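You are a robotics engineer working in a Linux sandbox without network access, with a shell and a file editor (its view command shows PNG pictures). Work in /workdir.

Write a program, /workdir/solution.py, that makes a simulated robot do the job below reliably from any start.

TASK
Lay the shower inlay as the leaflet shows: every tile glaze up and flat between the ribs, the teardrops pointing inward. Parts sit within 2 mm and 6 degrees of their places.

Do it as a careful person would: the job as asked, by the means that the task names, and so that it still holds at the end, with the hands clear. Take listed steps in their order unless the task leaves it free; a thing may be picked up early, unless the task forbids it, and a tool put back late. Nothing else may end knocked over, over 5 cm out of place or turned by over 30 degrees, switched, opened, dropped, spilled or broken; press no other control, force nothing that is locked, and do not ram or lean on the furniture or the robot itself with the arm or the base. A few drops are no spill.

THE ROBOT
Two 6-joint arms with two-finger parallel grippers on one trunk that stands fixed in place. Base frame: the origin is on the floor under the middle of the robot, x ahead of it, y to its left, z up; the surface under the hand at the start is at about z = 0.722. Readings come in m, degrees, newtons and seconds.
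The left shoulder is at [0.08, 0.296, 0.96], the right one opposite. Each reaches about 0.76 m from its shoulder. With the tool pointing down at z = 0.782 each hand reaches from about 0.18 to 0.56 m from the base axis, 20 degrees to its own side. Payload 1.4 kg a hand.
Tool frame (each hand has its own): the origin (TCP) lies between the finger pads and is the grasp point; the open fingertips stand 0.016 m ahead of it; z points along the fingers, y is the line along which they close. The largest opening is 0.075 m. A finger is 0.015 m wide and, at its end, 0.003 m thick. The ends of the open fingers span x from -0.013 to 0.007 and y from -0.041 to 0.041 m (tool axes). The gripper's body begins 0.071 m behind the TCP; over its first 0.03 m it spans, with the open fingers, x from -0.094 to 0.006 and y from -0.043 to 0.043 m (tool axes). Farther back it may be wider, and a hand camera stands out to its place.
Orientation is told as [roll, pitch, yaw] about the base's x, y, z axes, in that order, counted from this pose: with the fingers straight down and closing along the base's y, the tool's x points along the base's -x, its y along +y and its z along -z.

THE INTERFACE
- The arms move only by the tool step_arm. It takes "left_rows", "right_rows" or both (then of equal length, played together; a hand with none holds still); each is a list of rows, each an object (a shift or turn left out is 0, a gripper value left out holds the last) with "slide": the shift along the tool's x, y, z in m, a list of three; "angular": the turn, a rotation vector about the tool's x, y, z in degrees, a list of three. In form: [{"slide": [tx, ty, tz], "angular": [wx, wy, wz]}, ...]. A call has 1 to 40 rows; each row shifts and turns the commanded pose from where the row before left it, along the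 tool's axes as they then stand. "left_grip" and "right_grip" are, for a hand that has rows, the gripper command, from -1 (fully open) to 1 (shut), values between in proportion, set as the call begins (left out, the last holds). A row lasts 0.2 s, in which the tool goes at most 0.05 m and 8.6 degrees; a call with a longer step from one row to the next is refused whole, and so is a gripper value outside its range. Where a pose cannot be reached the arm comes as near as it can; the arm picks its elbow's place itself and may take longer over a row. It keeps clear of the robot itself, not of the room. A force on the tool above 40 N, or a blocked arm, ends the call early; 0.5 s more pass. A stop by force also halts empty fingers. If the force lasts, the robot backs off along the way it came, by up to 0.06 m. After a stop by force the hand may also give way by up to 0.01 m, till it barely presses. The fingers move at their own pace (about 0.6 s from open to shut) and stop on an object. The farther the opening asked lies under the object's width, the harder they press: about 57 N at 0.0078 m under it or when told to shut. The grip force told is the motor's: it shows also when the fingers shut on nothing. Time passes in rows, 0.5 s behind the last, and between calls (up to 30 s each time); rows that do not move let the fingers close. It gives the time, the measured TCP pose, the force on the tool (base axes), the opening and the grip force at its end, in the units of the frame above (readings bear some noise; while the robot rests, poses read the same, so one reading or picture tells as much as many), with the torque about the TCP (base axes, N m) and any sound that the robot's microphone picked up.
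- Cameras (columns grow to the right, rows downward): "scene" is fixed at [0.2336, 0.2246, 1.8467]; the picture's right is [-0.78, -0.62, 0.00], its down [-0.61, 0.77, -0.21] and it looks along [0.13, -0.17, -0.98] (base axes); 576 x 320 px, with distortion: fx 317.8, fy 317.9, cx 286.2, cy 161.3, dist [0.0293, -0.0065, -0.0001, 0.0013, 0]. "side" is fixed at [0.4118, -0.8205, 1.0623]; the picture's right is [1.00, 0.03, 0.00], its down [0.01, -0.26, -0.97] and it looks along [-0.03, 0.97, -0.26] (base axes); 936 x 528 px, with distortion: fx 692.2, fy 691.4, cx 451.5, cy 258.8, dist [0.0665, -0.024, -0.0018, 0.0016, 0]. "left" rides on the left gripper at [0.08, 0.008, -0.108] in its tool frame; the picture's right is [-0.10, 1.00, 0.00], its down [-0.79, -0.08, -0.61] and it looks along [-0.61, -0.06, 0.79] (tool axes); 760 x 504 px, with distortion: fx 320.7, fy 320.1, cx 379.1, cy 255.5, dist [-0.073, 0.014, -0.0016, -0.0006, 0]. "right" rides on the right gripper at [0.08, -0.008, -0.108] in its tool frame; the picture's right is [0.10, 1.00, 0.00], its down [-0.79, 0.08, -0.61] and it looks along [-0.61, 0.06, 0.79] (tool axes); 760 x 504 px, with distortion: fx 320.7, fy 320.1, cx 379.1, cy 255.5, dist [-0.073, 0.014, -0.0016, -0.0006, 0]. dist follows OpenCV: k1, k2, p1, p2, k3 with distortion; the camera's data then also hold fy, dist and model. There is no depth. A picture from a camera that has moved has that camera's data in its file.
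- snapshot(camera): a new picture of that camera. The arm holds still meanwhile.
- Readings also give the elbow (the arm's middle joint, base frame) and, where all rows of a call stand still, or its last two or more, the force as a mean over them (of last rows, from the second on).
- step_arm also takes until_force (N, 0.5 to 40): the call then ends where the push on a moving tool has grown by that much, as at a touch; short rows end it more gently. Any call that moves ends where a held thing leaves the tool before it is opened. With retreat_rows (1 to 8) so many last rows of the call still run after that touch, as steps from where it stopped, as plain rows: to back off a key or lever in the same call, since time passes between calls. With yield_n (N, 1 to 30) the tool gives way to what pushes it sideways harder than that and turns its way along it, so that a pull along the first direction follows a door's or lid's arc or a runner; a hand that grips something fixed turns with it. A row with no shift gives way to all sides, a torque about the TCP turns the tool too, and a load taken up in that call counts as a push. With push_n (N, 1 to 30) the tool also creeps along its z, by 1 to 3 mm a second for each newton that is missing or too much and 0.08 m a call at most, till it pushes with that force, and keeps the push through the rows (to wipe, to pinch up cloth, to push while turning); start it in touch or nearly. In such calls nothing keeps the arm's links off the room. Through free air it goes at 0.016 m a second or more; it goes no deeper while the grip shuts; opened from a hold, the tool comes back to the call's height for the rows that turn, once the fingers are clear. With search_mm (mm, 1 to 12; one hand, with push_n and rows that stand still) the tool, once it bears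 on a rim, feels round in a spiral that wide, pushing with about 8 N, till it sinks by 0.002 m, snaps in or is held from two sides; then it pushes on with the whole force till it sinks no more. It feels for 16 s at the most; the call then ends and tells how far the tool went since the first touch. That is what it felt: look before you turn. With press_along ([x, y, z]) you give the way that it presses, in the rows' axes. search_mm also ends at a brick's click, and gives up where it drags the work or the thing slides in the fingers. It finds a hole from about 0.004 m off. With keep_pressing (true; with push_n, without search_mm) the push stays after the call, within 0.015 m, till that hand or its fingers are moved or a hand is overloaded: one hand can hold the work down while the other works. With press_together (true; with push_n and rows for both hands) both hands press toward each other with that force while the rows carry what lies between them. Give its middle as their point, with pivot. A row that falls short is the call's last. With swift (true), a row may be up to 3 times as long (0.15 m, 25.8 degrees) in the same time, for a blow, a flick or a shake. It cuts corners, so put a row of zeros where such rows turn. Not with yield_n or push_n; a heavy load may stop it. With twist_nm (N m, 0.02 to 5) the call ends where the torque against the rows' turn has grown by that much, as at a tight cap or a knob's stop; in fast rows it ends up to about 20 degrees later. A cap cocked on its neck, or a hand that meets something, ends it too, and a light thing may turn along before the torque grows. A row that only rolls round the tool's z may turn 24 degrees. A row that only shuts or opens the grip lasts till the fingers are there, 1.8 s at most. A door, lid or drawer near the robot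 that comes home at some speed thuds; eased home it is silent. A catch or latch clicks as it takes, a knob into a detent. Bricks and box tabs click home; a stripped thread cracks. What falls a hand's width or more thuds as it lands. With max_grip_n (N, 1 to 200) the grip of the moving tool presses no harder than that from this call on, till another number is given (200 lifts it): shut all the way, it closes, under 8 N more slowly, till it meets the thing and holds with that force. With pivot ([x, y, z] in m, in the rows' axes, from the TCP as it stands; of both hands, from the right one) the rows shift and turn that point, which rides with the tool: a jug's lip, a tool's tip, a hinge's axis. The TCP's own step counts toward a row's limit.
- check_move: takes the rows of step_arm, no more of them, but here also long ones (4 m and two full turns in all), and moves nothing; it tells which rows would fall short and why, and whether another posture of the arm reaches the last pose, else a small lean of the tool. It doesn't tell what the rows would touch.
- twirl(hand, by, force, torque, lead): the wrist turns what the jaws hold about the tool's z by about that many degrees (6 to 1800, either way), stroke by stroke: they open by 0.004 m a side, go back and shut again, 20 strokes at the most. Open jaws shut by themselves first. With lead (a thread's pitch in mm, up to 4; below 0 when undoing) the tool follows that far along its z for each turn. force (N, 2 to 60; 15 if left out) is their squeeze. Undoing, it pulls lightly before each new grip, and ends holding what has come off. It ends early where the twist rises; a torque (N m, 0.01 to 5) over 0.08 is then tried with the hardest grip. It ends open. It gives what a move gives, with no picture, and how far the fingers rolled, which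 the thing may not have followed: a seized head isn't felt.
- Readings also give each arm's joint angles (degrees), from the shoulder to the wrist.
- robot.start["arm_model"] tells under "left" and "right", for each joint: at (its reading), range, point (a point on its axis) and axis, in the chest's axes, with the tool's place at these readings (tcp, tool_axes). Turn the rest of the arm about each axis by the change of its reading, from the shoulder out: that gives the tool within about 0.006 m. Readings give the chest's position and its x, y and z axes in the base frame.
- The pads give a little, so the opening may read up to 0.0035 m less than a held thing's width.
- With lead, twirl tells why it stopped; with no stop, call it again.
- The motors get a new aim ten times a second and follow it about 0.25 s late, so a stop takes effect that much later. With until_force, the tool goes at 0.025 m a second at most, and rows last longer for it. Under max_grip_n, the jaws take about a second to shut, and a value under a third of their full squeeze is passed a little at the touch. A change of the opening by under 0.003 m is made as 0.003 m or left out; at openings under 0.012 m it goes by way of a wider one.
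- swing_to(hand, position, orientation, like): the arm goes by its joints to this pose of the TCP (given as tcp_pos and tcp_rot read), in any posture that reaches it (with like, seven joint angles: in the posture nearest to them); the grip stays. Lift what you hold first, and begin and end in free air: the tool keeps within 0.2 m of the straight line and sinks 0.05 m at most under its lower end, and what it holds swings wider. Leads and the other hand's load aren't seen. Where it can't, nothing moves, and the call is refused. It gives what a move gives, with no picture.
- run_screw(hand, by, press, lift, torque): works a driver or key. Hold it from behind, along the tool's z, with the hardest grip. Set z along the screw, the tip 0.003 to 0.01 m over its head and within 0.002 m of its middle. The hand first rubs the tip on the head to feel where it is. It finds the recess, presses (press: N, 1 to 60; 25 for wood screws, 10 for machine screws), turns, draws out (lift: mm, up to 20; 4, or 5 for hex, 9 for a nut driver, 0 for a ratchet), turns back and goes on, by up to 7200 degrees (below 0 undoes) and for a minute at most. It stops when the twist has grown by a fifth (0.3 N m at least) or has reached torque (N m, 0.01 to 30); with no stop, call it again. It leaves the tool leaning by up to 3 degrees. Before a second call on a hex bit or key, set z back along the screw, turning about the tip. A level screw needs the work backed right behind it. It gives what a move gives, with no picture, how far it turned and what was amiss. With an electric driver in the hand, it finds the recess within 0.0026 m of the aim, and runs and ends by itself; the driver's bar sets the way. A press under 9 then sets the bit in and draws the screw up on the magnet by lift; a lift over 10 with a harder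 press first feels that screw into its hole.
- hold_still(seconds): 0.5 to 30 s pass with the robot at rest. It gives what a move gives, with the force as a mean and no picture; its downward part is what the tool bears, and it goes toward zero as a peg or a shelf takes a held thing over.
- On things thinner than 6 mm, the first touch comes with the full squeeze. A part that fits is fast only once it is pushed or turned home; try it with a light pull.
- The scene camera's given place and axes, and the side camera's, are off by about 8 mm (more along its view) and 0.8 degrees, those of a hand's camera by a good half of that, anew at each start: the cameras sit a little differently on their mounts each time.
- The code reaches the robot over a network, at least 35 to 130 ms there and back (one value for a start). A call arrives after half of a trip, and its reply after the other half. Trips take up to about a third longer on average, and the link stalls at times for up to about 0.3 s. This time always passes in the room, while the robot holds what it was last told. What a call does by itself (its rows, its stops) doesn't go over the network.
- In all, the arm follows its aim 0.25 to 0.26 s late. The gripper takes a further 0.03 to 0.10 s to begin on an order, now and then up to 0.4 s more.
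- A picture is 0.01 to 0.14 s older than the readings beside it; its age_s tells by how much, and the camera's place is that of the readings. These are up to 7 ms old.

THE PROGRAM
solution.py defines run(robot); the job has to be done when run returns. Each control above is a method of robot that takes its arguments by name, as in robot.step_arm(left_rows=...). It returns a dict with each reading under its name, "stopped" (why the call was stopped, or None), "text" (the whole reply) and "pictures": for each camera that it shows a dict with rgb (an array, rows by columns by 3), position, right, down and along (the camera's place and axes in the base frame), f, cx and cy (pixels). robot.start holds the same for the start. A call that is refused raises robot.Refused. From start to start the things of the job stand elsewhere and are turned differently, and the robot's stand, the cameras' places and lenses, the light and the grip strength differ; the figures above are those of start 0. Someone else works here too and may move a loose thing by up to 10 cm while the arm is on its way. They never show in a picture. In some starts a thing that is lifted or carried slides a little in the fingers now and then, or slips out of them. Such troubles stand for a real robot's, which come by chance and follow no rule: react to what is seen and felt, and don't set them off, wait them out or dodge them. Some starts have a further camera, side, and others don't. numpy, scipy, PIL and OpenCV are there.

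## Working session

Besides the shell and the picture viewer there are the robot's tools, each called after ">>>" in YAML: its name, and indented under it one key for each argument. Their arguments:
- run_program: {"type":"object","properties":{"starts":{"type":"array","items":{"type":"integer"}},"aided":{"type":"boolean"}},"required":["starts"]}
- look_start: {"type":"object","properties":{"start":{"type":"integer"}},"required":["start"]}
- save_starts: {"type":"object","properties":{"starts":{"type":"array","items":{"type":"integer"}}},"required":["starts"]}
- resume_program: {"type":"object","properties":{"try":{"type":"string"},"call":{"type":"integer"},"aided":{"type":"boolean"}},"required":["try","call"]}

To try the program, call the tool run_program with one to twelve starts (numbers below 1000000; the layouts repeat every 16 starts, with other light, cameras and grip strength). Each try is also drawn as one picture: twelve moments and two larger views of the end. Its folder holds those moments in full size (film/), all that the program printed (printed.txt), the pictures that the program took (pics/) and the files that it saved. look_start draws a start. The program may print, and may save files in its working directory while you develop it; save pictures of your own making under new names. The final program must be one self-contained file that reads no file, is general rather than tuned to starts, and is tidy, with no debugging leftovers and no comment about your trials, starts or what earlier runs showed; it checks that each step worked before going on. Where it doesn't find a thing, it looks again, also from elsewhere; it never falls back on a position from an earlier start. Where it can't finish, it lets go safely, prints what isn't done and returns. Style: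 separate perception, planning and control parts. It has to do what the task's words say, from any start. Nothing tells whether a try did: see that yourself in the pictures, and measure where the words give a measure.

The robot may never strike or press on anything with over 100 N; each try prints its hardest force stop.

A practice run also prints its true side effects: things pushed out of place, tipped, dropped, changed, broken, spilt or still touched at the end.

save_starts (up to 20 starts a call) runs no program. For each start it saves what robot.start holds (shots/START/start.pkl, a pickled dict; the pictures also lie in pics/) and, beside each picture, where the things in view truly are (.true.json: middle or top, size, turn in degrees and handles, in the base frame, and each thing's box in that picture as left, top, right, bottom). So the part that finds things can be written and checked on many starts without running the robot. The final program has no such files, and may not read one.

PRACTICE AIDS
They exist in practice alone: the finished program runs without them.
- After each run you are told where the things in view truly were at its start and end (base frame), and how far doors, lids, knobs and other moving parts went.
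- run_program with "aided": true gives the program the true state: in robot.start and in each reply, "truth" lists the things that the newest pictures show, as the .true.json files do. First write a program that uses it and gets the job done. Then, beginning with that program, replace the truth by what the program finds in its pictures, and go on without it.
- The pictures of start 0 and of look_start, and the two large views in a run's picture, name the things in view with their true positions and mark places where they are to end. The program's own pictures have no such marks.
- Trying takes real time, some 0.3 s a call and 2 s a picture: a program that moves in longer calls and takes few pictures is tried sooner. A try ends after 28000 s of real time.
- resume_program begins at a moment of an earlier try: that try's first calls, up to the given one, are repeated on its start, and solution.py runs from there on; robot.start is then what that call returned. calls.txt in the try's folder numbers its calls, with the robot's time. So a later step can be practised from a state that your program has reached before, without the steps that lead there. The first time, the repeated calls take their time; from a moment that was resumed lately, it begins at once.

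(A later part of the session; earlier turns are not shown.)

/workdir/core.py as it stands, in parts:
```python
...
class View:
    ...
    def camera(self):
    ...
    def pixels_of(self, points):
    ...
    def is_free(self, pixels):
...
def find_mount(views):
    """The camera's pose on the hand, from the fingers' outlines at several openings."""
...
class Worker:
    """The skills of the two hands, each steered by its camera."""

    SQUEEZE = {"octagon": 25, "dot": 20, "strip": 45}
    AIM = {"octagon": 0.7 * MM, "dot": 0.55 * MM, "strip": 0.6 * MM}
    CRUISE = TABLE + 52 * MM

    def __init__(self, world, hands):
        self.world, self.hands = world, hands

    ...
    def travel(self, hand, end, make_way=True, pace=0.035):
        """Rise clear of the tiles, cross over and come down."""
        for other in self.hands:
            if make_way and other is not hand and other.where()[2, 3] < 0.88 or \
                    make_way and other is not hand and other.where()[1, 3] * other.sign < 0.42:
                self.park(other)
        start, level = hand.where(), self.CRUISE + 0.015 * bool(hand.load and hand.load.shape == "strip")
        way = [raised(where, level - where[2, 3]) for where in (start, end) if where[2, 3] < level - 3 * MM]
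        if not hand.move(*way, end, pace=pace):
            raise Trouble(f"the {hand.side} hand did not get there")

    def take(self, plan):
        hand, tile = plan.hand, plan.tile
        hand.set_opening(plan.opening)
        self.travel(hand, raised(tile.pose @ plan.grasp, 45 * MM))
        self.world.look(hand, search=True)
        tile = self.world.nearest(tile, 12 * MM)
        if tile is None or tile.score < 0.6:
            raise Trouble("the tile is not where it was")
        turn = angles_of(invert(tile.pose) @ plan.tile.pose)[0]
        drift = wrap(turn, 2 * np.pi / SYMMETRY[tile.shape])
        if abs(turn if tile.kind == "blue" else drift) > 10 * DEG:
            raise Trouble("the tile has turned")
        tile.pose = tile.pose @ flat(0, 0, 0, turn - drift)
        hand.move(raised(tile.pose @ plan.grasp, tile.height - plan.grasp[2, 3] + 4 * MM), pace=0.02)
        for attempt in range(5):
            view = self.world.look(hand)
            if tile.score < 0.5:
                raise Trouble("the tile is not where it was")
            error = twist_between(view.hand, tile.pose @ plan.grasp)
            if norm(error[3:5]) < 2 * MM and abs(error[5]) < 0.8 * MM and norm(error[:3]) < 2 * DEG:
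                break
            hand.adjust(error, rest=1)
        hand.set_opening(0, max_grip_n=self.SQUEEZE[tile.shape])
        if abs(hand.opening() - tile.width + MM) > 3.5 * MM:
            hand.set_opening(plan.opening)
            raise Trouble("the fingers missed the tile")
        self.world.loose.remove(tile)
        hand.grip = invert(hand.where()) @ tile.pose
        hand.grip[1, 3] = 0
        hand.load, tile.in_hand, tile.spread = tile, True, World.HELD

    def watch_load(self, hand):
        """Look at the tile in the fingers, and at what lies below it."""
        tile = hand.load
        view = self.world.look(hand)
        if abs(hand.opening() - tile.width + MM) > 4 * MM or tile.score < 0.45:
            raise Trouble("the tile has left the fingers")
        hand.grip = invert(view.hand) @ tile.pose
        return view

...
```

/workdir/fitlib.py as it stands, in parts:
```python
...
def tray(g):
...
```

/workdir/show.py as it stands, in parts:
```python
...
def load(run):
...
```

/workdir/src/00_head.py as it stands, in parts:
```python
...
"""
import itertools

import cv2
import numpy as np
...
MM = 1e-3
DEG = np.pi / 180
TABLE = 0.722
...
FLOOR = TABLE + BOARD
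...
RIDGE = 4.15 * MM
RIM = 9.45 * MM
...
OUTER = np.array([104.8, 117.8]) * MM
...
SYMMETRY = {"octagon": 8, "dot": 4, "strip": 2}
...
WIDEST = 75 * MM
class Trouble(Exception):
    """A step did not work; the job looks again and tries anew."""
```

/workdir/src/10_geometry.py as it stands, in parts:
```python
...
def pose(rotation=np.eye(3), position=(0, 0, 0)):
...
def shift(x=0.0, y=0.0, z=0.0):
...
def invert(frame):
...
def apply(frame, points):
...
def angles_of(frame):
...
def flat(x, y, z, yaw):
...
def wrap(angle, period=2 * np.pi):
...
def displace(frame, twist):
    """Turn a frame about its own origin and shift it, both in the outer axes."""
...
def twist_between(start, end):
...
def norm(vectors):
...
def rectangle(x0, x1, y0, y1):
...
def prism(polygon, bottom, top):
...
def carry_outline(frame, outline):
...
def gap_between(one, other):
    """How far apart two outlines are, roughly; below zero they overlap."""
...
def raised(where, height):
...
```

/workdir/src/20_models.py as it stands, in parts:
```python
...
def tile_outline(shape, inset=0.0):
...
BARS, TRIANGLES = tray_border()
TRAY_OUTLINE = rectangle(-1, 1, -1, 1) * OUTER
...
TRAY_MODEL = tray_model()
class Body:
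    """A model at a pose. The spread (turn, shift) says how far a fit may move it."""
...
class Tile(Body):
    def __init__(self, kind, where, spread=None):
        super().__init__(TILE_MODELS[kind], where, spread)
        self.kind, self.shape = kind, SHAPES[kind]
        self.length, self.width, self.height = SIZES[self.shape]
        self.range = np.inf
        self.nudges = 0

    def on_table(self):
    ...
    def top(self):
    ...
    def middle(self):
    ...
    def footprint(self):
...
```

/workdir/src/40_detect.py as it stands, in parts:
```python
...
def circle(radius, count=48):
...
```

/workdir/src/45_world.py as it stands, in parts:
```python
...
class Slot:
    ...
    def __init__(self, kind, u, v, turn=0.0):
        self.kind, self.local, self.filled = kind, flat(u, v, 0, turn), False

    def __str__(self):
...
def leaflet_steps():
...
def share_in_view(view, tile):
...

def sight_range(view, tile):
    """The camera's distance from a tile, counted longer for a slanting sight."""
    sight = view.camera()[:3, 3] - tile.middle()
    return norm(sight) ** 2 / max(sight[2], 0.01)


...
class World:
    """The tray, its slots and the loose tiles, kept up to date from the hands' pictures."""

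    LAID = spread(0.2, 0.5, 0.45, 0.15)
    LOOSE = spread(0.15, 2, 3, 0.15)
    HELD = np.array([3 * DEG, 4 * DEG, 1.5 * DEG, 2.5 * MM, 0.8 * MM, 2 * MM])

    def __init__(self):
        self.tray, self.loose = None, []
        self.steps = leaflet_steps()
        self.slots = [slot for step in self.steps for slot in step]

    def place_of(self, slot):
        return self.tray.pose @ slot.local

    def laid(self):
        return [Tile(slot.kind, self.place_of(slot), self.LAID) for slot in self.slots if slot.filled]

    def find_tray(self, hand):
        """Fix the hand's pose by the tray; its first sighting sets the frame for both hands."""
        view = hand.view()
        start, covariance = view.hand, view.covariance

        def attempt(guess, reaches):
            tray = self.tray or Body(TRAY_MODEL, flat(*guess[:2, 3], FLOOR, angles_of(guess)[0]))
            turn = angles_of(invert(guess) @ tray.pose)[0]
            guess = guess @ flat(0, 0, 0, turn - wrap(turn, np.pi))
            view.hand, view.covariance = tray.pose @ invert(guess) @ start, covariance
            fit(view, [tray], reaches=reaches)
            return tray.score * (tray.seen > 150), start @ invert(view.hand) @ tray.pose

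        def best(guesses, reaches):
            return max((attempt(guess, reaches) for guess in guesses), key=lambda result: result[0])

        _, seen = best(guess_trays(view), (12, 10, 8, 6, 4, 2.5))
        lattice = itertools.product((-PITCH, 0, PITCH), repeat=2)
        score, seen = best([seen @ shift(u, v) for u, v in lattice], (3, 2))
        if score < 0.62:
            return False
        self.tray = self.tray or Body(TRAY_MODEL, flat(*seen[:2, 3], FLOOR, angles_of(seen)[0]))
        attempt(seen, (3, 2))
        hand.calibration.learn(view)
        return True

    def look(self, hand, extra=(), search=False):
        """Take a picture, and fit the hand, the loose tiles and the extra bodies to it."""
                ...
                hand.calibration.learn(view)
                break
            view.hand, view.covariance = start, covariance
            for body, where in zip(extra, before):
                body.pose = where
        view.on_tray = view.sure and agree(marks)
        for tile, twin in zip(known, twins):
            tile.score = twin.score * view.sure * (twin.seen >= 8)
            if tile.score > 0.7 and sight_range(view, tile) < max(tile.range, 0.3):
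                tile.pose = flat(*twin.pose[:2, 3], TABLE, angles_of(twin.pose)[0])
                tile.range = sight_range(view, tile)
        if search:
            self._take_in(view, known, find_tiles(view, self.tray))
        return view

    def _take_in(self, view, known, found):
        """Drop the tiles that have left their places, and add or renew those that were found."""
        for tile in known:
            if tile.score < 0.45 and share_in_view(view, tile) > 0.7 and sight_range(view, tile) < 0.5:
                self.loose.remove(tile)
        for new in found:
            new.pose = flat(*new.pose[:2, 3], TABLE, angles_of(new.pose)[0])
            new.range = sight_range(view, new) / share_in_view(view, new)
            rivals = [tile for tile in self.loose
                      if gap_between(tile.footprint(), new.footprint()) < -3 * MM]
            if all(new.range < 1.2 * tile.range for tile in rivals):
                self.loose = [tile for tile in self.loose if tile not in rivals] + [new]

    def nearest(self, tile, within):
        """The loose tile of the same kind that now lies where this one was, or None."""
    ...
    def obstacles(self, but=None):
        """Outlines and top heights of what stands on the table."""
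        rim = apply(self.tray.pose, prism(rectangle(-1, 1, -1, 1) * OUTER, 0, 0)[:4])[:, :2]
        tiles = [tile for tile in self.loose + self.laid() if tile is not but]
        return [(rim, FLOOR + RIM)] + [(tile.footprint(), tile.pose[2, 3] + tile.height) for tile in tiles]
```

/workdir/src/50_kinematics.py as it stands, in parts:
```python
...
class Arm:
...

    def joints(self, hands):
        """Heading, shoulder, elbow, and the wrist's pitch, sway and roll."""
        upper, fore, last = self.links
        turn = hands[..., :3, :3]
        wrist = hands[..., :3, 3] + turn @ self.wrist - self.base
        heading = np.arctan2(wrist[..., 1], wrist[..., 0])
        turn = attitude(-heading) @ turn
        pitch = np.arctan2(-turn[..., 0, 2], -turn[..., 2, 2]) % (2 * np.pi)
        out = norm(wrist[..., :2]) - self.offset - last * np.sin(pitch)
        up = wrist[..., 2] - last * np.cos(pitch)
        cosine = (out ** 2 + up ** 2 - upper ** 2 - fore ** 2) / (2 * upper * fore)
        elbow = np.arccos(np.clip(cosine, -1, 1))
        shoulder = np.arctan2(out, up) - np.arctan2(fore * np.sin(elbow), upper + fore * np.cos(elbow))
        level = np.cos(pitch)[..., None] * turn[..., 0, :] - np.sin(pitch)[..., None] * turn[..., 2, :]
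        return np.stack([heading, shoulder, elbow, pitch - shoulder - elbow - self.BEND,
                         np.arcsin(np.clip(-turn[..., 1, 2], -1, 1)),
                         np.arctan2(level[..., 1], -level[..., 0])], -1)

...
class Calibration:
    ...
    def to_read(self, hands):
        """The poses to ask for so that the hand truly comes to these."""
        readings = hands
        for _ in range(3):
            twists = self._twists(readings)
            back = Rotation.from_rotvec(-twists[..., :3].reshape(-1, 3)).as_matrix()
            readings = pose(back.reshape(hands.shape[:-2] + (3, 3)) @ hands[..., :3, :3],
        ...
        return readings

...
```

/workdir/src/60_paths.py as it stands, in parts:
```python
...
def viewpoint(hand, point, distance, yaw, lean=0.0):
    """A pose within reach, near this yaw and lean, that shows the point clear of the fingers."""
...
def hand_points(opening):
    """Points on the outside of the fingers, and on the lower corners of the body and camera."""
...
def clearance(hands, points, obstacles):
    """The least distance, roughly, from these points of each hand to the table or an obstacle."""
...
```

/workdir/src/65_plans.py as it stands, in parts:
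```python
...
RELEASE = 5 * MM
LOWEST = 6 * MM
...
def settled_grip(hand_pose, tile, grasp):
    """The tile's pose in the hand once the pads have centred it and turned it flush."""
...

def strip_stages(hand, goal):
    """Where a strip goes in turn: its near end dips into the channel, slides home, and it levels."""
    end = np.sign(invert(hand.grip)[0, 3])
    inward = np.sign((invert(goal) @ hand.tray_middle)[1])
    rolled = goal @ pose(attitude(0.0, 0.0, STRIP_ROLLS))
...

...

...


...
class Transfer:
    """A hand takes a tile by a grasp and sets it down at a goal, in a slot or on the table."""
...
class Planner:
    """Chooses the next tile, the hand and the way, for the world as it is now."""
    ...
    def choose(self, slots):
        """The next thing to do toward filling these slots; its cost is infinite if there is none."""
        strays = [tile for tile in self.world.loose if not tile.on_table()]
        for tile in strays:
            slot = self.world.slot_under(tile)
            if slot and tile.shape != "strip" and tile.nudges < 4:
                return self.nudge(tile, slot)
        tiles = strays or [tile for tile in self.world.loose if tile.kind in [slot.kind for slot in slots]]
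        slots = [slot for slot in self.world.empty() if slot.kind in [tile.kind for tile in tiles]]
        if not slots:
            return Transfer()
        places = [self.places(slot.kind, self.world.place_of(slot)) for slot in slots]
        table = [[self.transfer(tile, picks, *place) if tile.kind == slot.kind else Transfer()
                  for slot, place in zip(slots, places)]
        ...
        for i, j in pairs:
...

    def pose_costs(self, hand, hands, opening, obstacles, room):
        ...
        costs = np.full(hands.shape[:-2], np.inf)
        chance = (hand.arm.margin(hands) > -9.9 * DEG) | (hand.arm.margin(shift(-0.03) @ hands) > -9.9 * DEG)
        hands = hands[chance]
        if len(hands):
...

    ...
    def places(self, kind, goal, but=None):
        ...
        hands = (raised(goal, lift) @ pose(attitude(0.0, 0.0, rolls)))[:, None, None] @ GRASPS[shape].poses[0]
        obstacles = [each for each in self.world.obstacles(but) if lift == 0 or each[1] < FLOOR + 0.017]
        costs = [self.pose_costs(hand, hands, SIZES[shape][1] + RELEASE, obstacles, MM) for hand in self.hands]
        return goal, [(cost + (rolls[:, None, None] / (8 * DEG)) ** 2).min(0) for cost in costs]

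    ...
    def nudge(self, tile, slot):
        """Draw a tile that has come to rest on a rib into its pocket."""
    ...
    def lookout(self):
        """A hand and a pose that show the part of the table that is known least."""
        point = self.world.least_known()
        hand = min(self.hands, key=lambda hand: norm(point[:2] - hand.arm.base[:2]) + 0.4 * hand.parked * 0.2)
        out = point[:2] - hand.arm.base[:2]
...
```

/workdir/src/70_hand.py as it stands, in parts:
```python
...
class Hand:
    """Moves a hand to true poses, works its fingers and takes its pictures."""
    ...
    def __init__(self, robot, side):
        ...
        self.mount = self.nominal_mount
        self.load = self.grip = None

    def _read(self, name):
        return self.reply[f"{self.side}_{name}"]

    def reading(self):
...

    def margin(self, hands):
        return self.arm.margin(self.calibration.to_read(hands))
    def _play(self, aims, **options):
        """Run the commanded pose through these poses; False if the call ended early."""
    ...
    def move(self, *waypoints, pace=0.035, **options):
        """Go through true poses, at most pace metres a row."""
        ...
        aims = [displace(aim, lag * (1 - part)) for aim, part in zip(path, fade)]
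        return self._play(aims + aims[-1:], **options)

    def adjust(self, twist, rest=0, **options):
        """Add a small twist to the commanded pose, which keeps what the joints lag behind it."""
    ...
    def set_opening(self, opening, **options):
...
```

```bash
cd /workdir && python - <<'E'
def sub(path,a,b,cnt=1):
    s=open(path).read();assert a in s,(path,a);open(path,'w').write(s.replace(a,b,cnt))
p='src/65_plans.py'
sub(p,'def strip_stages(hand, goal):','def strip_stages(hand, goal, tray):')
sub(p,'(invert(goal) @ hand.tray_middle)[1]','(invert(goal) @ tray.pose)[1, 3]')
sub(p,'''        strays = [tile for tile in self.world.loose if not tile.on_table()]
        for tile in strays:
            slot = self.world.slot_under(tile)
            if slot and tile.shape != "strip" and tile.nudges < 4:
                return self.nudge(tile, slot)
        tiles = strays or [tile for tile in self.world.loose if tile.kind in [slot.kind for slot in slots]]
        slots = [slot for slot in self.world.empty() if slot.kind in [tile.kind for tile in tiles]]
        if not slots:
            return Transfer()
        places = [self.places(slot.kind, self.world.place_of(slot)) for slot in slots]
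''','''        stray = self.world.stray()
        below = stray and self.world.slot_under(stray)
        if below and stray.shape != "strip" and below.nudges < 4:
            return self.nudge(stray, below)
        kinds = [slot.kind for slot in slots]
        tiles = [stray] if stray else [tile for tile in self.world.loose if tile.kind in kinds]
        slots = [slot for slot in self.world.empty() if slot.kind in [tile.kind for tile in tiles]]
        if not slots:
            return Transfer()
        places = [self.places(slot.kind, self.world.place_of(slot), stray) for slot in slots]
''')
sub(p,'''        obstacles = [each for each in self.world.obstacles(but) if lift == 0 or each[1] < FLOOR + 0.017]
''','''        obstacles = self.world.obstacles(but)
''')
sub(p,''' + 0.4 * hand.parked * 0.2)''',''' + 0.08 * hand.parked)''')
sub(p,'''        chance = (hand.arm.margin(hands) > -9.9 * DEG) | (hand.arm.margin(shift(-0.03) @ hands) > -9.9 * DEG)
''','''        chance = hand.arm.stretch(hands) < 0.03
''')
sub('src/20_models.py','''        self.nudges = 0
''','')
p='src/50_kinematics.py'
sub(p,'''    def joints(self, hands):
        """Heading, shoulder, elbow, and the wrist's pitch, sway and roll."""
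        upper, fore, last = self.links
        turn = hands[..., :3, :3]
''','''    def _plane(self, hands):
        """The arm's heading, and in its plane the hand's turn, its pitch and the forearm's end."""
        turn, last = hands[..., :3, :3], self.links[2]
''')
sub(p,'''        up = wrist[..., 2] - last * np.cos(pitch)
''','''        return heading, turn, pitch, out, wrist[..., 2] - last * np.cos(pitch)

    def stretch(self, hands):
        """By how far a pose lies beyond the straight arm."""
        return np.hypot(*self._plane(hands)[3:]) - self.links[:2].sum()

    def joints(self, hands):
        """Heading, shoulder, elbow, and the wrist's pitch, sway and roll."""
        upper, fore, _ = self.links
        heading, turn, pitch, out, up = self._plane(hands)
''')
sub(p,'''        for _ in range(3):
            twists''','''        for _ in range(2):
            twists''')

p='src/45_world.py'
sub(p,'''        self.kind, self.local, self.filled = kind, flat(u, v, 0, turn), False
''','''        self.kind, self.local = kind, flat(u, v, 0, turn)
        self.filled, self.nudges = False, 0
''')
sub(p,'''    HELD = np.array([3 * DEG, 4 * DEG, 1.5 * DEG, 2.5 * MM, 0.8 * MM, 2 * MM])

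    def __init__(self):
        self.tray, self.loose = None, []
        self.steps = leaflet_steps()
        self.slots = [slot for step in self.steps for slot in step]
''','''    HELD = np.array([0.6 * DEG, 1.2 * DEG, 0.6 * DEG, 2.5 * MM, 0.3 * MM, 0.7 * MM])
    CELLS = np.array(list(itertools.product(np.arange(0.2, 0.8, 0.04), np.arange(-0.6, 0.61, 0.04), [TABLE])))

    def __init__(self):
        self.tray, self.loose, self.mirages = None, [], []
        self.steps = leaflet_steps()
        self.slots = [slot for step in self.steps for slot in step]
        self.doubt = np.zeros(len(self.CELLS))

    def empty(self):
        return [slot for slot in self.slots if not slot.filled]

    def missing(self):
        """The kinds of which fewer tiles are known than slots are left."""
        return set(Counter(slot.kind for slot in self.empty()) - Counter(tile.kind for tile in self.loose))

    def stray(self):
        """The topmost of the loose tiles that lie on the tray or on something else, or None."""
        return max((tile for tile in self.loose if not tile.on_table()), key=Tile.top, default=None)

    def slot_under(self, tile):
        """The empty slot that a tile has only just missed, or None."""
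        for slot in self.empty():
            offset = invert(self.place_of(slot)) @ tile.pose
            turn = wrap(angles_of(offset)[0], 2 * np.pi / (1 if tile.kind == "blue" else SYMMETRY[tile.shape]))
            if slot.kind == tile.kind and norm(offset[:2, 3]) < 7 * MM and abs(turn) < 14 * DEG:
                return slot
        return None

    def suspect(self, point, radius, weight=1.0):
        """Note that a tile may lie near this point."""
        self.doubt += weight * np.exp(-0.5 * (norm((self.CELLS - point)[:, :2]) / radius) ** 2)

    def least_known(self):
        """The point round which a missing tile most likely lies; asking again gives another."""
        nearness = np.exp(-0.5 * (norm(self.CELLS[:, None] - self.CELLS) / 0.07) ** 2)
        best = (nearness @ self.doubt).argmax()
        self.doubt *= 1 - 0.5 * nearness[best]
        return self.CELLS[best]
''')
sub(p,'''            if tile.score > 0.7 and sight_range(view, tile) < max(tile.range, 0.3):
                tile.pose = flat(*twin.pose[:2, 3], TABLE, angles_of(twin.pose)[0])
                tile.range = sight_range(view, tile)
''','''            if tile.score > 0.7 and sight_range(view, tile) < max(tile.range, 0.3):
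                tile.pose = on_the_table(twin.pose) if tile.on_table() else twin.pose
                tile.range = sight_range(view, tile)
''')
sub(p,'''        for tile in known:
            if tile.score < 0.45 and share_in_view(view, tile) > 0.7 and sight_range(view, tile) < 0.5:
                self.loose.remove(tile)
        for new in found:
            new.pose = flat(*new.pose[:2, 3], TABLE, angles_of(new.pose)[0])
            new.range = sight_range(view, new) / share_in_view(view, new)
            rivals = [tile for tile in self.loose
                      if gap_between(tile.footprint(), new.footprint()) < -3 * MM]
            if all(new.range < 1.2 * tile.range for tile in rivals):
                self.loose = [tile for tile in self.loose if tile not in rivals] + [new]
''','''        shows = [view.is_free(view.pixels_of(self.CELLS + [x, y, 0])) for x, y in circle(0.03, 4)]
        quality = np.clip((0.62 - sight_range(view, self.CELLS)) / 0.25, 0, 1)
        self.doubt *= 1 - 0.85 * np.all(shows, axis=0) * quality
        for tile in known:
            if tile.score < 0.45 and share_in_view(view, tile) > 0.7 and sight_range(view, tile.middle()) < 0.5:
                self.lose(tile)
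        for new in found:
            new.pose = on_the_table(new.pose)
            new.range = sight_range(view, new.middle()) / share_in_view(view, new)
            rivals = [tile for tile in self.loose
                      if gap_between(tile.footprint(), new.footprint()) < -3 * MM]
            if (all(new.range < 1.2 * tile.range for tile in rivals)
                    and all(norm(new.middle() - point) > 8 * MM for point in self.mirages)):
                self.loose = [tile for tile in self.loose if tile not in rivals] + [new]

    def lose(self, tile):
        self.loose = [other for other in self.loose if other is not tile]
        self.suspect(tile.middle(), 0.07)
''')
sub(p,'''def sight_range(view, tile):
    """The camera's distance from a tile, counted longer for a slanting sight."""
    sight = view.camera()[:3, 3] - tile.middle()
    return norm(sight) ** 2 / max(sight[2], 0.01)
''','''def sight_range(view, points):
    """The camera's distance from points, counted longer for a slanting sight."""
    sight = view.camera()[:3, 3] - points
    return norm(sight) ** 2 / np.maximum(sight[..., 2], 0.01)


def on_the_table(where):
    return flat(*where[:2, 3], TABLE, angles_of(where)[0])
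''')
sub(p,'sight_range(view, tile) < max(tile.range','sight_range(view, tile.middle()) < max(tile.range')
sub(p,'tile.range = sight_range(view, tile)\n','tile.range = sight_range(view, tile.middle())\n')
sub(p,'''        rim = apply(self.tray.pose, prism(rectangle(-1, 1, -1, 1) * OUTER, 0, 0)[:4])[:, :2]
        tiles = [tile for tile in self.loose + self.laid() if tile is not but]
        return [(rim, FLOOR + RIM)] + [(tile.footprint(), tile.pose[2, 3] + tile.height) for tile in tiles]
''','''        parts = [(TRAY_OUTLINE, RIDGE)] + [(outline, RIM) for outline in BARS + TRIANGLES]
        return ([(carry_outline(self.tray.pose, outline), FLOOR + height) for outline, height in parts]
                + [(tile.footprint(), tile.top()) for tile in self.loose + self.laid() if tile is not but])
''')
sub('src/00_head.py','import itertools\n','import itertools\nfrom collections import Counter\n')
p='src/70_hand.py'
sub(p,'''        self.load = self.grip = None
''','''        self.load = self.grip = None
        self.parked = False
        self.free_lag = 0.0
''')
sub(p,'''    def margin(self, hands):''','''    def lag(self):
        """How far the hand stays above its commanded pose."""
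        return self.calibration.reading[2, 3] - self.aim[2, 3]

    def blocked(self):
        return bool(self.reply.get("stopped")) or self.lag() > self.free_lag + 6 * MM

    def margin(self, hands):''')
sub(p,'''        return self._play(aims + aims[-1:], **options)

    def adjust''','''        arrived = self._play(aims + aims[-1:], **options)
        self.parked, self.free_lag = False, self.lag()
        return arrived

    def adjust''')
E
cat > src/80_skills.py <<'E'
# ======================================================================================
# Control: taking, setting down and dragging tiles
# ======================================================================================

class Worker:
    """The skills of the two hands, each steered by its camera."""

    SQUEEZE = {"octagon": 25, "dot": 20, "strip": 45}
    AIM = {"octagon": 0.65 * MM, "dot": 0.55 * MM, "strip": 0.6 * MM}
    CRUISE = TABLE + 50 * MM

    def __init__(self, world, hands):
        self.world, self.hands = world, hands

    def park(self, hand):
        if not hand.parked:
            self.cross(hand, flat(0.33, hand.sign * 0.44, 0.90, hand.sign * 0.3))
            hand.parked = True

    def travel(self, hand, *stops, pace=0.035):
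        for other in self.hands:
            if other is not hand:
                self.park(other)
        self.cross(hand, *stops, pace=pace)

    def cross(self, hand, *stops, pace=0.035):
        """Rise clear of the tiles, cross over and come down."""
        level = self.CRUISE + 0.015 * bool(hand.load and hand.load.shape == "strip")
        way = [hand.where(), *stops]
        way = [raised(where, max(level - where[2, 3], 0)) for where in way] + [stops[-1]]
        way = [end for start, end in zip([hand.where()] + way, way) if norm(twist_between(start, end)) > 2 * MM]
        if way and not hand.move(*way, pace=pace):
            raise Trouble(f"the {hand.side} hand did not get there")

    def approach(self, hand, tile, where):
        """Come above a pose given in the tile's frame, and find the tile there anew."""
        self.travel(hand, raised(tile.pose @ where, 45 * MM))
        self.world.look(hand, search=True)
        found = self.world.nearest(tile, 12 * MM)
        if found is None or found.score < 0.55:
            self.world.lose(found or tile)
            raise Trouble("the tile is not where it was")
        turn = angles_of(invert(found.pose) @ tile.pose)[0]
        drift = wrap(turn, 2 * np.pi / SYMMETRY[tile.shape])
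        if abs(turn if tile.kind == "blue" else drift) > 10 * DEG:
            raise Trouble("the tile has turned")
        found.pose = found.pose @ flat(0, 0, 0, turn - drift)
        return found

    def close_in(self, hand, tile, where, tolerance):
        """Bring the hand to a pose given in the tile's frame, picture by picture."""
        for attempt in range(6):
            view = self.world.look(hand)
            if tile.score < 0.45:
                raise Trouble("the tile is not where it was")
            error = twist_between(view.hand, tile.pose @ where)
            slack = 1 + 0.15 * attempt
            if (norm(error[3:5]) < tolerance * slack and abs(error[5]) < 1.0 * MM * slack
                    and norm(error[:3]) < 1.8 * DEG * slack or attempt == 5 or hand.blocked()):
                return
            hand.adjust(error * (1 if norm(error[3:]) > 3 * MM else 0.7), rest=1)

    def take(self, plan):
        hand = plan.hand
        hand.set_opening(plan.opening)
        tile = self.approach(hand, plan.tile, plan.grasp)
        grasp = tile.pose @ plan.grasp
        hand.move(raised(grasp, tile.top() - grasp[2, 3] + 6 * MM), pace=0.02)
        self.close_in(hand, tile, plan.grasp, 1.8 * MM)
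        hand.set_opening(0, max_grip_n=self.SQUEEZE[tile.shape])
        if abs(hand.opening() - tile.width + MM) > 3.5 * MM:
            if hand.opening() < 3 * MM and tile.shape == "dot":
                self.world.mirages.append(tile.middle())
            hand.set_opening(plan.opening)
            self.world.lose(tile)
            raise Trouble("the fingers missed the tile")
        self.world.loose.remove(tile)
        hand.load, hand.grip = tile, settled_grip(hand.where(), tile, plan.grasp)
        tile.in_hand, tile.spread = True, World.HELD

    def watch_load(self, hand):
        """Look at the tile in the fingers, and at what lies below it."""
        tile = hand.load
        view = self.world.look(hand)
        if abs(hand.opening() - tile.width + MM) > 4 * MM:
            raise Trouble("the tile has left the fingers")
        return view

    def steer(self, hand, goal, tolerance, window, tries):
        """Bring the held tile over a goal and into a window of heights above it."""
        tile = hand.load
        marks = prism(tile_outline(tile.shape), 0, 0) / 2
        if tile.shape == "strip":
            marks = np.outer((1, 0), (np.sign(invert(hand.grip)[0, 3]) * tile.length / 2, 0, 0))
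        for attempt in range(tries + 1):
            view = self.watch_load(hand)
            miss = apply(goal, marks) - apply(tile.pose, marks)
            high = -miss[0, 2] if tile.shape == "strip" else -miss[:, 2].mean()
            error = twist_between(tile.pose, goal)
            slack = 1 + 0.06 * attempt
            aligned = norm(miss[:, :2]).max() < tolerance * slack and norm(error[:2]) < 1.8 * DEG * slack
            level = window[0] * slack < high < window[1] * slack
            if aligned and level or attempt == tries or hand.blocked():
                return aligned and high < window[1] + 2 * MM
            error[:2] *= norm(error[:2]) > 1.0 * DEG
            error[5] *= not level or tile.shape == "strip" and norm(error[:2]) > 0
            error *= np.where(np.abs(error) > np.repeat((DEG, 2 * MM), 3), 0.95, 0.7)
            hand.adjust(twist_between(view.hand, displace(tile.pose, error) @ invert(tile.pose) @ view.hand), rest=1)

    def stages(self, hand, plan):
        """The poses that the tile goes through on its way down, with tolerance and height window."""
        tile, goal, aim = hand.load, plan.goal, self.AIM[hand.load.shape]
        if plan.slot is None:
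            return [(raised(goal, 1.5 * MM), 3 * MM, (-1.5 * MM, 1.5 * MM))]
        if tile.shape == "strip":
            limits = [(aim * 1.2, (-1.5 * MM, 3 * MM)), (aim * 2, (-2 * MM, 1.5 * MM)),
                      (aim, (-2 * MM, 2 * MM)), (aim * 1.6, (-2 * MM, 1.2 * MM))]
            return [(where, *limit) for where, limit in zip(strip_stages(hand, goal, self.world.tray), limits)]
        heights = np.arange(LOWEST, 13 * MM, 0.25 * MM)
        hands = np.array([raised(goal, height) for height in heights]) @ invert(hand.grip)
        gaps = clearance(hands, hand_points(tile.width + RELEASE), self.world.obstacles())
        height = heights[np.argmax(np.minimum(gaps, 1.5 * MM))]
        return [(raised(goal, 14 * MM), 1.5 * MM, (-2.5 * MM, 4 * MM)),
                (raised(goal, height), aim, (-1.2 * MM, 2 * MM))]

    def set_down(self, plan):
        hand, tile = plan.hand, plan.hand.load
        stages = self.stages(hand, plan)
        above = raised(stages[0][0], 10 * MM) @ invert(hand.grip)
        inward = (self.world.tray.pose - hand.where())[:2, 3]
        detour = [shift(*0.7 * inward) @ hand.where()] * int(tile.shape == "strip" and inward[0] < -0.12)
        self.travel(hand, *detour, above, pace=0.025)
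        for attempt in range(3):
            if attempt:
                hand.move(raised(hand.where(), 14 * MM), pace=0.01)
            if all(self.steer(hand, *stage, 9) for stage in stages):
                break
        self.open_and_rise(hand)
        return Tile(tile.kind, plan.goal)

    def open_and_rise(self, hand):
        hand.set_opening(hand.load.width + RELEASE)
        hand.load = None
        hand.move(raised(hand.where(), 35 * MM), pace=0.015)

    def let_go(self, hand):
        """After a mishap: lower whatever is still held till it touches, and come clear."""
        if hand.load:
            if hand.opening() > 5 * MM:
                hand.adjust(np.r_[0, 0, 0, 0, 0, TABLE - hand.where()[2, 3]], until_force=8)
            self.world.suspect(hand.where()[:3, 3], 0.05, 5)
            self.world.suspect(hand.load.middle(), 0.05, 2)
            self.open_and_rise(hand)

    def drag(self, plan):
        hand = plan.hand
        hand.set_opening(0, max_grip_n=10)
        where = invert(plan.tile.pose) @ plan.contact
        tile = self.approach(hand, plan.tile, where)
        hover = invert(tile.pose) @ raised(tile.pose @ where, 5 * MM)
        hand.move(raised(tile.pose @ hover, 4 * MM), pace=0.02)
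        self.close_in(hand, tile, hover, 2 * MM)
        gap = (hand.where() - tile.pose @ where)[2, 3]
        hand.adjust(np.r_[0, 0, 0, 0, 0, -gap - self.PRESS], rest=1)
        hand.adjust(np.r_[0, 0, 0, plan.way, 0], rest=2)
        hand.move(raised(hand.where(), 35 * MM), pace=0.015)
        self.world.lose(tile)
        return tile

    PRESS = 4 * MM


E
cat > src/90_job.py <<'E'
# ======================================================================================
# The job
# ======================================================================================

class Job:
    """Works through the leaflet, one checked action at a time."""

    ACTIONS = 90

    def __init__(self, robot):
        self.hands = [Hand(robot, side) for side in ("left", "right")]
        self.world = World()
        self.planner = Planner(self.world, self.hands)
        self.worker = Worker(self.world, self.hands)
        self.actions = 0

    def prepare(self):
        """Measure each camera's seat on its hand, and each arm's errors against the tray."""
        for hand in self.hands:
            self.worker.park(hand)
            views = []
            for opening in (WIDEST, 28 * MM):
                hand.set_opening(opening)
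                views.append(hand.view())
            hand.mount, _ = find_mount(views)
            hand.set_opening(0, max_grip_n=10)
        for hand in self.hands:
            self.find_tray(hand)
            for yaw, lean in ((-100, 0), (0, 15)):
                centre = self.world.tray.pose[:3, 3]
                self.worker.travel(hand, viewpoint(hand, centre, 0.2, hand.sign * yaw * DEG, lean * DEG))
                self.world.look(hand, search=True)

    def find_tray(self, hand):
        known = [] if self.world.tray is None else [self.world.tray.pose[:2, 3]] * 2
        points = known + [(0.44, 0.05), (0.44, 0.2), (0.44, -0.12), (0.55, 0.05), (0.33, 0.05)]
        for point, yaw in zip(points, itertools.cycle((-60, -20, -85))):
            self.worker.travel(hand, viewpoint(hand, np.r_[point, FLOOR], 0.3, hand.sign * yaw * DEG))
            if self.world.find_tray(hand):
                return
        raise Trouble("the tray was not found")

    def search(self, looks):
        """Look round, each time from elsewhere, till every tile is accounted for."""
        for _ in range(looks):
            if not self.world.missing():
                return
            hand, where = self.planner.lookout()
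            self.worker.travel(hand, where)
            self.world.look(hand, search=True)

    def act(self, plan):
        if isinstance(plan, Drag):
            self.worker.drag(plan)
            self.world.look(plan.hand, search=True)
        else:
            self.worker.take(plan)
            tile = self.worker.set_down(plan)
            if plan.slot:
                self.check(plan.hand, plan.slot)
            else:
                self.world.loose.append(tile)
                self.world.look(plan.hand, search=True)

    def check(self, hand, slot):
        slot.filled = True

    def complete(self, step):
        failures = 0
        while failures < 8 and self.actions < self.ACTIONS and not all(slot.filled for slot in step):
            self.actions += 1
            self.planner.whim = 0.7 * failures
            try:
                self.search(6)
                plan = self.planner.choose([slot for slot in step if not slot.filled])
                if not np.isfinite(plan.cost):
                    raise Trouble("no tile can be had")
                self.act(plan)
                failures = 0
            except Trouble:
                failures += 1
                for hand in self.hands:
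                    self.worker.let_go(hand)

    def work(self):
        self.prepare()
        self.search(24)
        for step in self.world.steps:
            self.complete(step)
        for hand in self.hands:
            self.worker.park(hand)


E
python - <<'E'
def sub(path,a,b,cnt=1):
    s=open(path).read();assert a in s,(path,a);open(path,'w').write(s.replace(a,b,cnt))
sub('/workdir/src/45_world.py','''        self.tray = self.tray or Body(TRAY_MODEL, flat(*seen[:2, 3], FLOOR, angles_of(seen)[0]))
''','''        if self.tray is None:
            self.tray = Body(TRAY_MODEL, flat(*seen[:2, 3], FLOOR, angles_of(seen)[0]))
            self.suspect(seen[:3, 3], 0.3)
''')
E
cd /workdir && python build.py && python -c "import core"
```

```text
(no output)
```

```bash
cd /workdir && ls && wc -l src/*.py && cat build.py && cat src/00_head.py src/10_geometry.py src/20_models.py
```

```text
base.py
build.py
core.py
dev_a.py
dev_b.py
dev_common.py
dev_survey.py
fitlib.py
geo.py
kin.py
pics
runs
shots
show.py
solution.py
src
start0
t1.py
t10.py
t11.py
t2.py
t3.py
t3b.py
t4.py
t5.py
t6.py
t7.py
t8.py
t9.py
tmp
u1.py
u10.py
u2.py
u3.py
u4.py
u5.py
u6.py
u7.py
u8.py
u9.py
v1.py
v2.py
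v3.py
v4.py
   61 src/00_head.py
  106 src/10_geometry.py
  135 src/20_models.py
  290 src/30_vision.py
  228 src/40_detect.py
  194 src/45_world.py
  166 src/50_kinematics.py
   94 src/60_paths.py
  313 src/65_plans.py
   89 src/70_hand.py
  172 src/80_skills.py
   93 src/90_job.py
 1941 total
import glob,sys
parts=sorted(glob.glob('/workdir/src/[0-9]*.py'))
code=''.join(open(p).read() for p in parts).rstrip()+'\n'
open('/workdir/core.py','w').write(code)
for extra in sys.argv[1:]:
    if extra!='final': code+='\n\n'+open(extra).read()
if len(sys.argv)>1: open('/workdir/solution.py','w').write(code)
"""Lay the shower inlay: two strips, twelve octagons and six dots into a ribbed tray.

Perception fits solid models of the fingers, the tray and the tiles to the edges in the
hand cameras' pictures. Planning picks the arm, the grasp and the way. Control steers the
fingertips by what the camera sees, and the job checks every step in a new picture.

Lengths are in metres and angles in radians. A hand's frame has its origin between the
fingertips, x away from its camera, y along the closing line and z up along the fingers.
"""
import itertools
from collections import Counter

import cv2
import numpy as np
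from scipy.optimize import linear_sum_assignment
from scipy.spatial import ConvexHull
from scipy.spatial.transform import Rotation

MM = 1e-3
DEG = np.pi / 180

TABLE = 0.722
BOARD = 12.4 * MM
FLOOR = TABLE + BOARD
PITCH = 57 * MM
RIDGE = 4.15 * MM
RIM = 9.45 * MM
INNER = np.array([102.3, 115.07]) * MM
OUTER = np.array([104.8, 117.8]) * MM
CHANNEL = 94.3 * MM

SIZES = {
    "octagon": np.array([54.0, 54.0, 10.0]) * MM,
    "dot": np.array([20.8, 20.8, 10.0]) * MM,
    "strip": np.array([227.5, 15.0, 15.7]) * MM,
}
SHAPES = {"green": "strip", "red": "octagon", "white": "octagon", "blue": "octagon",
          "black": "dot", "yellow": "dot"}
# How far down a tile's side its glaze stands out from the body.
GLAZE_BAND = {"green": 1.7 * MM, "red": 1.55 * MM, "white": 0.2 * MM, "blue": 1.7 * MM,
              "black": 1.9 * MM, "yellow": 0.6 * MM}
SYMMETRY = {"octagon": 8, "dot": 4, "strip": 2}
COLOURS = {
    "wood": (165, 140, 100), "board": (150, 145, 135), "rib": (165, 80, 40),
    "brass": (140, 110, 30), "biscuit": (125, 105, 88), "border": (45, 45, 45),
    "green": (60, 110, 80), "red": (170, 62, 48), "white": (205, 200, 185),
    "blue": (42, 72, 125), "black": (45, 43, 40), "yellow": (205, 160, 45),
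}
MATERIALS = list(COLOURS)

# The outline of one finger as the hand's camera sees it, with the pad at y = 0.
FINGER = np.array([[49.45, 1.76, 45.7], [13.14, -0.34, 5.1], [0.28, 0.19, 0.0],
                   [-1.21, 2.65, 0.7], [-1.37, 7.55, 28.85], [-1.52, 22.82, 65.6],
                   [-3.37, 24.27, 74.1]]) * MM
WIDEST = 75 * MM


class Trouble(Exception):
    """A step did not work; the job looks again and tries anew."""


# ======================================================================================
# Geometry
# ======================================================================================

def pose(rotation=np.eye(3), position=(0, 0, 0)):
    rotation, position = np.asarray(rotation), np.asarray(position)
    frame = np.zeros(np.broadcast_shapes(rotation.shape[:-2], position.shape[:-1]) + (4, 4))
    frame[..., :3, :3], frame[..., :3, 3], frame[..., 3, 3] = rotation, position, 1
    return frame


def shift(x=0.0, y=0.0, z=0.0):
    return pose(position=(x, y, z))


def invert(frame):
    return np.linalg.inv(frame)


def apply(frame, points):
    return np.asarray(points) @ frame[:3, :3].T + frame[:3, 3]


def attitude(yaw, lean=0.0, roll=0.0):
    """Lean swings the fingertips away from the camera, roll swings them sideways."""
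    angles = np.stack(np.broadcast_arrays(yaw, roll, np.negative(lean)), -1)
    turns = Rotation.from_euler("ZXY", angles.reshape(-1, 3)).as_matrix()
    return turns.reshape(angles.shape + (3,))


def angles_of(frame):
    yaw, roll, pitch = Rotation.from_matrix(frame[:3, :3]).as_euler("ZXY")
    return np.array([yaw, -pitch, roll])


def flat(x, y, z, yaw):
    return pose(attitude(yaw), (x, y, z))


def tilt_of(frame):
    return np.arccos(np.clip(frame[2, 2], -1, 1))


def wrap(angle, period=2 * np.pi):
    return (angle + period / 2) % period - period / 2


def displace(frame, twist):
    """Turn a frame about its own origin and shift it, both in the outer axes."""
    turn = Rotation.from_rotvec(twist[:3]).as_matrix()
    return pose(turn @ frame[:3, :3], frame[:3, 3] + twist[3:6])


def twist_between(start, end):
    turn = Rotation.from_matrix(end[:3, :3] @ start[:3, :3].T).as_rotvec()
    return np.r_[turn, end[:3, 3] - start[:3, 3]]


def norm(vectors):
    return np.linalg.norm(vectors, axis=-1)


def unit(vectors):
    return vectors / np.maximum(norm(vectors), 1e-12)[..., None]


def rectangle(x0, x1, y0, y1):
    return np.array([[x0, y0], [x1, y0], [x1, y1], [x0, y1]])


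def octagon(flats):
    angle = (np.arange(8) + 0.5) * 45 * DEG
    return np.c_[np.cos(angle), np.sin(angle)] * flats / 2 / np.cos(22.5 * DEG)


def prism(polygon, bottom, top):
    return np.array([[x, y, z] for z in (bottom, top) for x, y in polygon])


def carry_outline(frame, outline):
    return outline @ frame[:2, :2].T + frame[:2, 3]


def outward_normals(outline):
    normals = unit(np.roll(outline, -1, axis=0) - outline) @ [[0, -1], [1, 0]]
    return normals * np.sign(normals[0] @ (outline[0] - outline.mean(0)))


def gap_between(one, other):
    """How far apart two outlines are, roughly; below zero they overlap."""
    gaps = []
    for first, second in ((one, other), (other, one)):
        normals = outward_normals(first)
        gaps.append(((second @ normals.T).min(0) - (first * normals).sum(1)).max())
    return max(gaps)


def raised(where, height):
    return shift(z=height) @ where


def about(point, change):
    """The change of pose, made about this point instead of the origin."""
    return shift(*point) @ change @ shift(*np.negative(point))


# ======================================================================================
# Perception: models of the things
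# ======================================================================================

class Solid:
    """A convex piece of one material."""

    def __init__(self, corners, material, tracked=True):
        self.corners = np.asarray(corners, float)
        self.material = MATERIALS.index(material)
        hull = ConvexHull(self.corners)
        alike = np.abs(hull.equations[:, None] - hull.equations).max(-1) < 1e-6
        first, face = np.unique(alike.argmax(1), return_inverse=True)
        self.planes = hull.equations[first]
        self.edges = [(*self.corners[np.delete(triangle, k)],
                       self.planes[face[i], :3], self.planes[face[j], :3])
                      for i, triangle in enumerate(hull.simplices)
                      for k, j in enumerate(hull.neighbors[i]) if tracked and face[i] < face[j]]


class Model:
    """Solids in one frame, with points spread along their edges."""

    SPACING = 1.25 * MM

    def __init__(self, solids):
        self.solids = solids
        rows = []
        for index, solid in enumerate(solids):
            for start, end, left, right in solid.edges:
                length = norm(end - start)
                count = int(length / self.SPACING)
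                for k in range(count if length > 3 * MM else 0):
                    part = (k + 0.5) / count
                    rows.append([*(start + part * (end - start)), *(end - start) / length,
                                 *left, *right, min(part, 1 - part) * length,
                                 k - count // 2, index])
        rows = np.array(rows)
        self.points, self.tangents, self.left, self.right = np.split(rows[:, :12], 4, axis=1)
        self.to_corner = rows[:, 12]
        self.rank, self.solid = rows[:, 13:].astype(int).T


def tile_outline(shape, inset=0.0):
    x, y, _ = SIZES[shape] / 2 - inset
    return octagon(2 * x) if shape == "octagon" else rectangle(-x, x, -y, y)


def tile_model(kind):
    """The origin is the middle of the underside; a teardrop points along x."""
    shape = SHAPES[kind]
    top = SIZES[shape][2]
    seam = top - GLAZE_BAND[kind]
    return Model([Solid(prism(tile_outline(shape), 0, seam), "biscuit", False),
                  Solid(prism(tile_outline(shape, 0.35 * MM), seam, top), kind)])


def rib(start, end):
    along = unit(np.subtract(end, start))
    side = np.array([-along[1], along[0]]) * 0.885 * MM
    section = [(-1, 0), (1, 0), (-1, 2.6 * MM), (1, 2.6 * MM), (0, RIDGE)]
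    return Solid([[*(point + k * side), z] for point in (start, end) for k, z in section], "rib")


def tray_border():
    """The outlines of the rim's four bars and of the fixed triangles along it."""
    u, v = INNER
    wall, leg = 2.3 * MM, 12.8 * MM
    bars, triangles = [], []
    for s in (-1, 1):
        bars += [rectangle(s * u, s * (u + wall), -v - wall, v + wall),
                 rectangle(-u, u, s * v, s * (v + wall))]
        a, b = s * (np.array([1.5, 2]) * PITCH - 1.5 * MM)
        triangles += [[(a, y - leg), (a, y + leg), (a - s * leg, y)] for y in (-PITCH, 0, PITCH)]
        triangles += [[(x - leg, b), (x + leg, b), (x, b - s * leg)] for x in (-PITCH / 2, PITCH / 2)]
        triangles += [[(a, t * b), (a, t * (b - s * leg)), (a - s * leg, t * b)] for t in (-1, 1)]
    return bars, list(np.array(triangles))


def tray_model():
    """The origin is the middle of the pockets' floor; y runs along the long side."""
    solids, seen = [], set()
    cell = octagon(PITCH)
    for i, j, k in itertools.product((-1, 0, 1), (-1.5, -0.5, 0.5, 1.5), range(8)):
        start, end = cell[[k - 1, k]] + np.array([i, j]) * PITCH
        u, v = np.round((start + end) / 2 / PITCH, 2)
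        if (u, v) not in seen and abs(u) < 1.5 and abs(v) < 2:
            seen.add((u, v))
            solids.append(rib(start, end))
    solids += [rib(np.array([u, -2]) * PITCH, np.array([u, 2]) * PITCH) for u in (-1.5, 1.5)]
    solids += [Solid(prism(bar, 0, RIM), "brass") for bar in BARS]
    solids += [Solid(prism(triangle, 0, RIM), "border", False) for triangle in TRIANGLES]
    return Model(solids + [Solid(prism(TRAY_OUTLINE, -BOARD, 0), "board", False)])


BARS, TRIANGLES = tray_border()
TRAY_OUTLINE = rectangle(-1, 1, -1, 1) * OUTER
TILE_MODELS = {kind: tile_model(kind) for kind in SHAPES}
TRAY_MODEL = tray_model()


class Body:
    """A model at a pose. The spread (turn, shift) says how far a fit may move it."""

    def __init__(self, model, where, spread=None):
        self.model, self.pose, self.spread = model, where, spread
        self.in_hand = False
        self.score, self.seen = 0.0, 0


class Tile(Body):
    def __init__(self, kind, where, spread=None):
        super().__init__(TILE_MODELS[kind], where, spread)
        self.kind, self.shape = kind, SHAPES[kind]
        self.length, self.width, self.height = SIZES[self.shape]
        self.range = np.inf

    def on_table(self):
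        return self.pose[2, 3] < TABLE + 0.5 * MM

    def top(self):
        return apply(self.pose, prism(tile_outline(self.shape), 0, self.height))[:, 2].max()

    def middle(self):
        return apply(self.pose, (0, 0, self.height / 2))

    def footprint(self):
        return carry_outline(self.pose, tile_outline(self.shape))


def spread(tilt, yaw, across, height):
    """Standard deviations, given in degrees and millimetres."""
    return np.array([tilt * DEG, tilt * DEG, yaw * DEG, across * MM, across * MM, height * MM])
```

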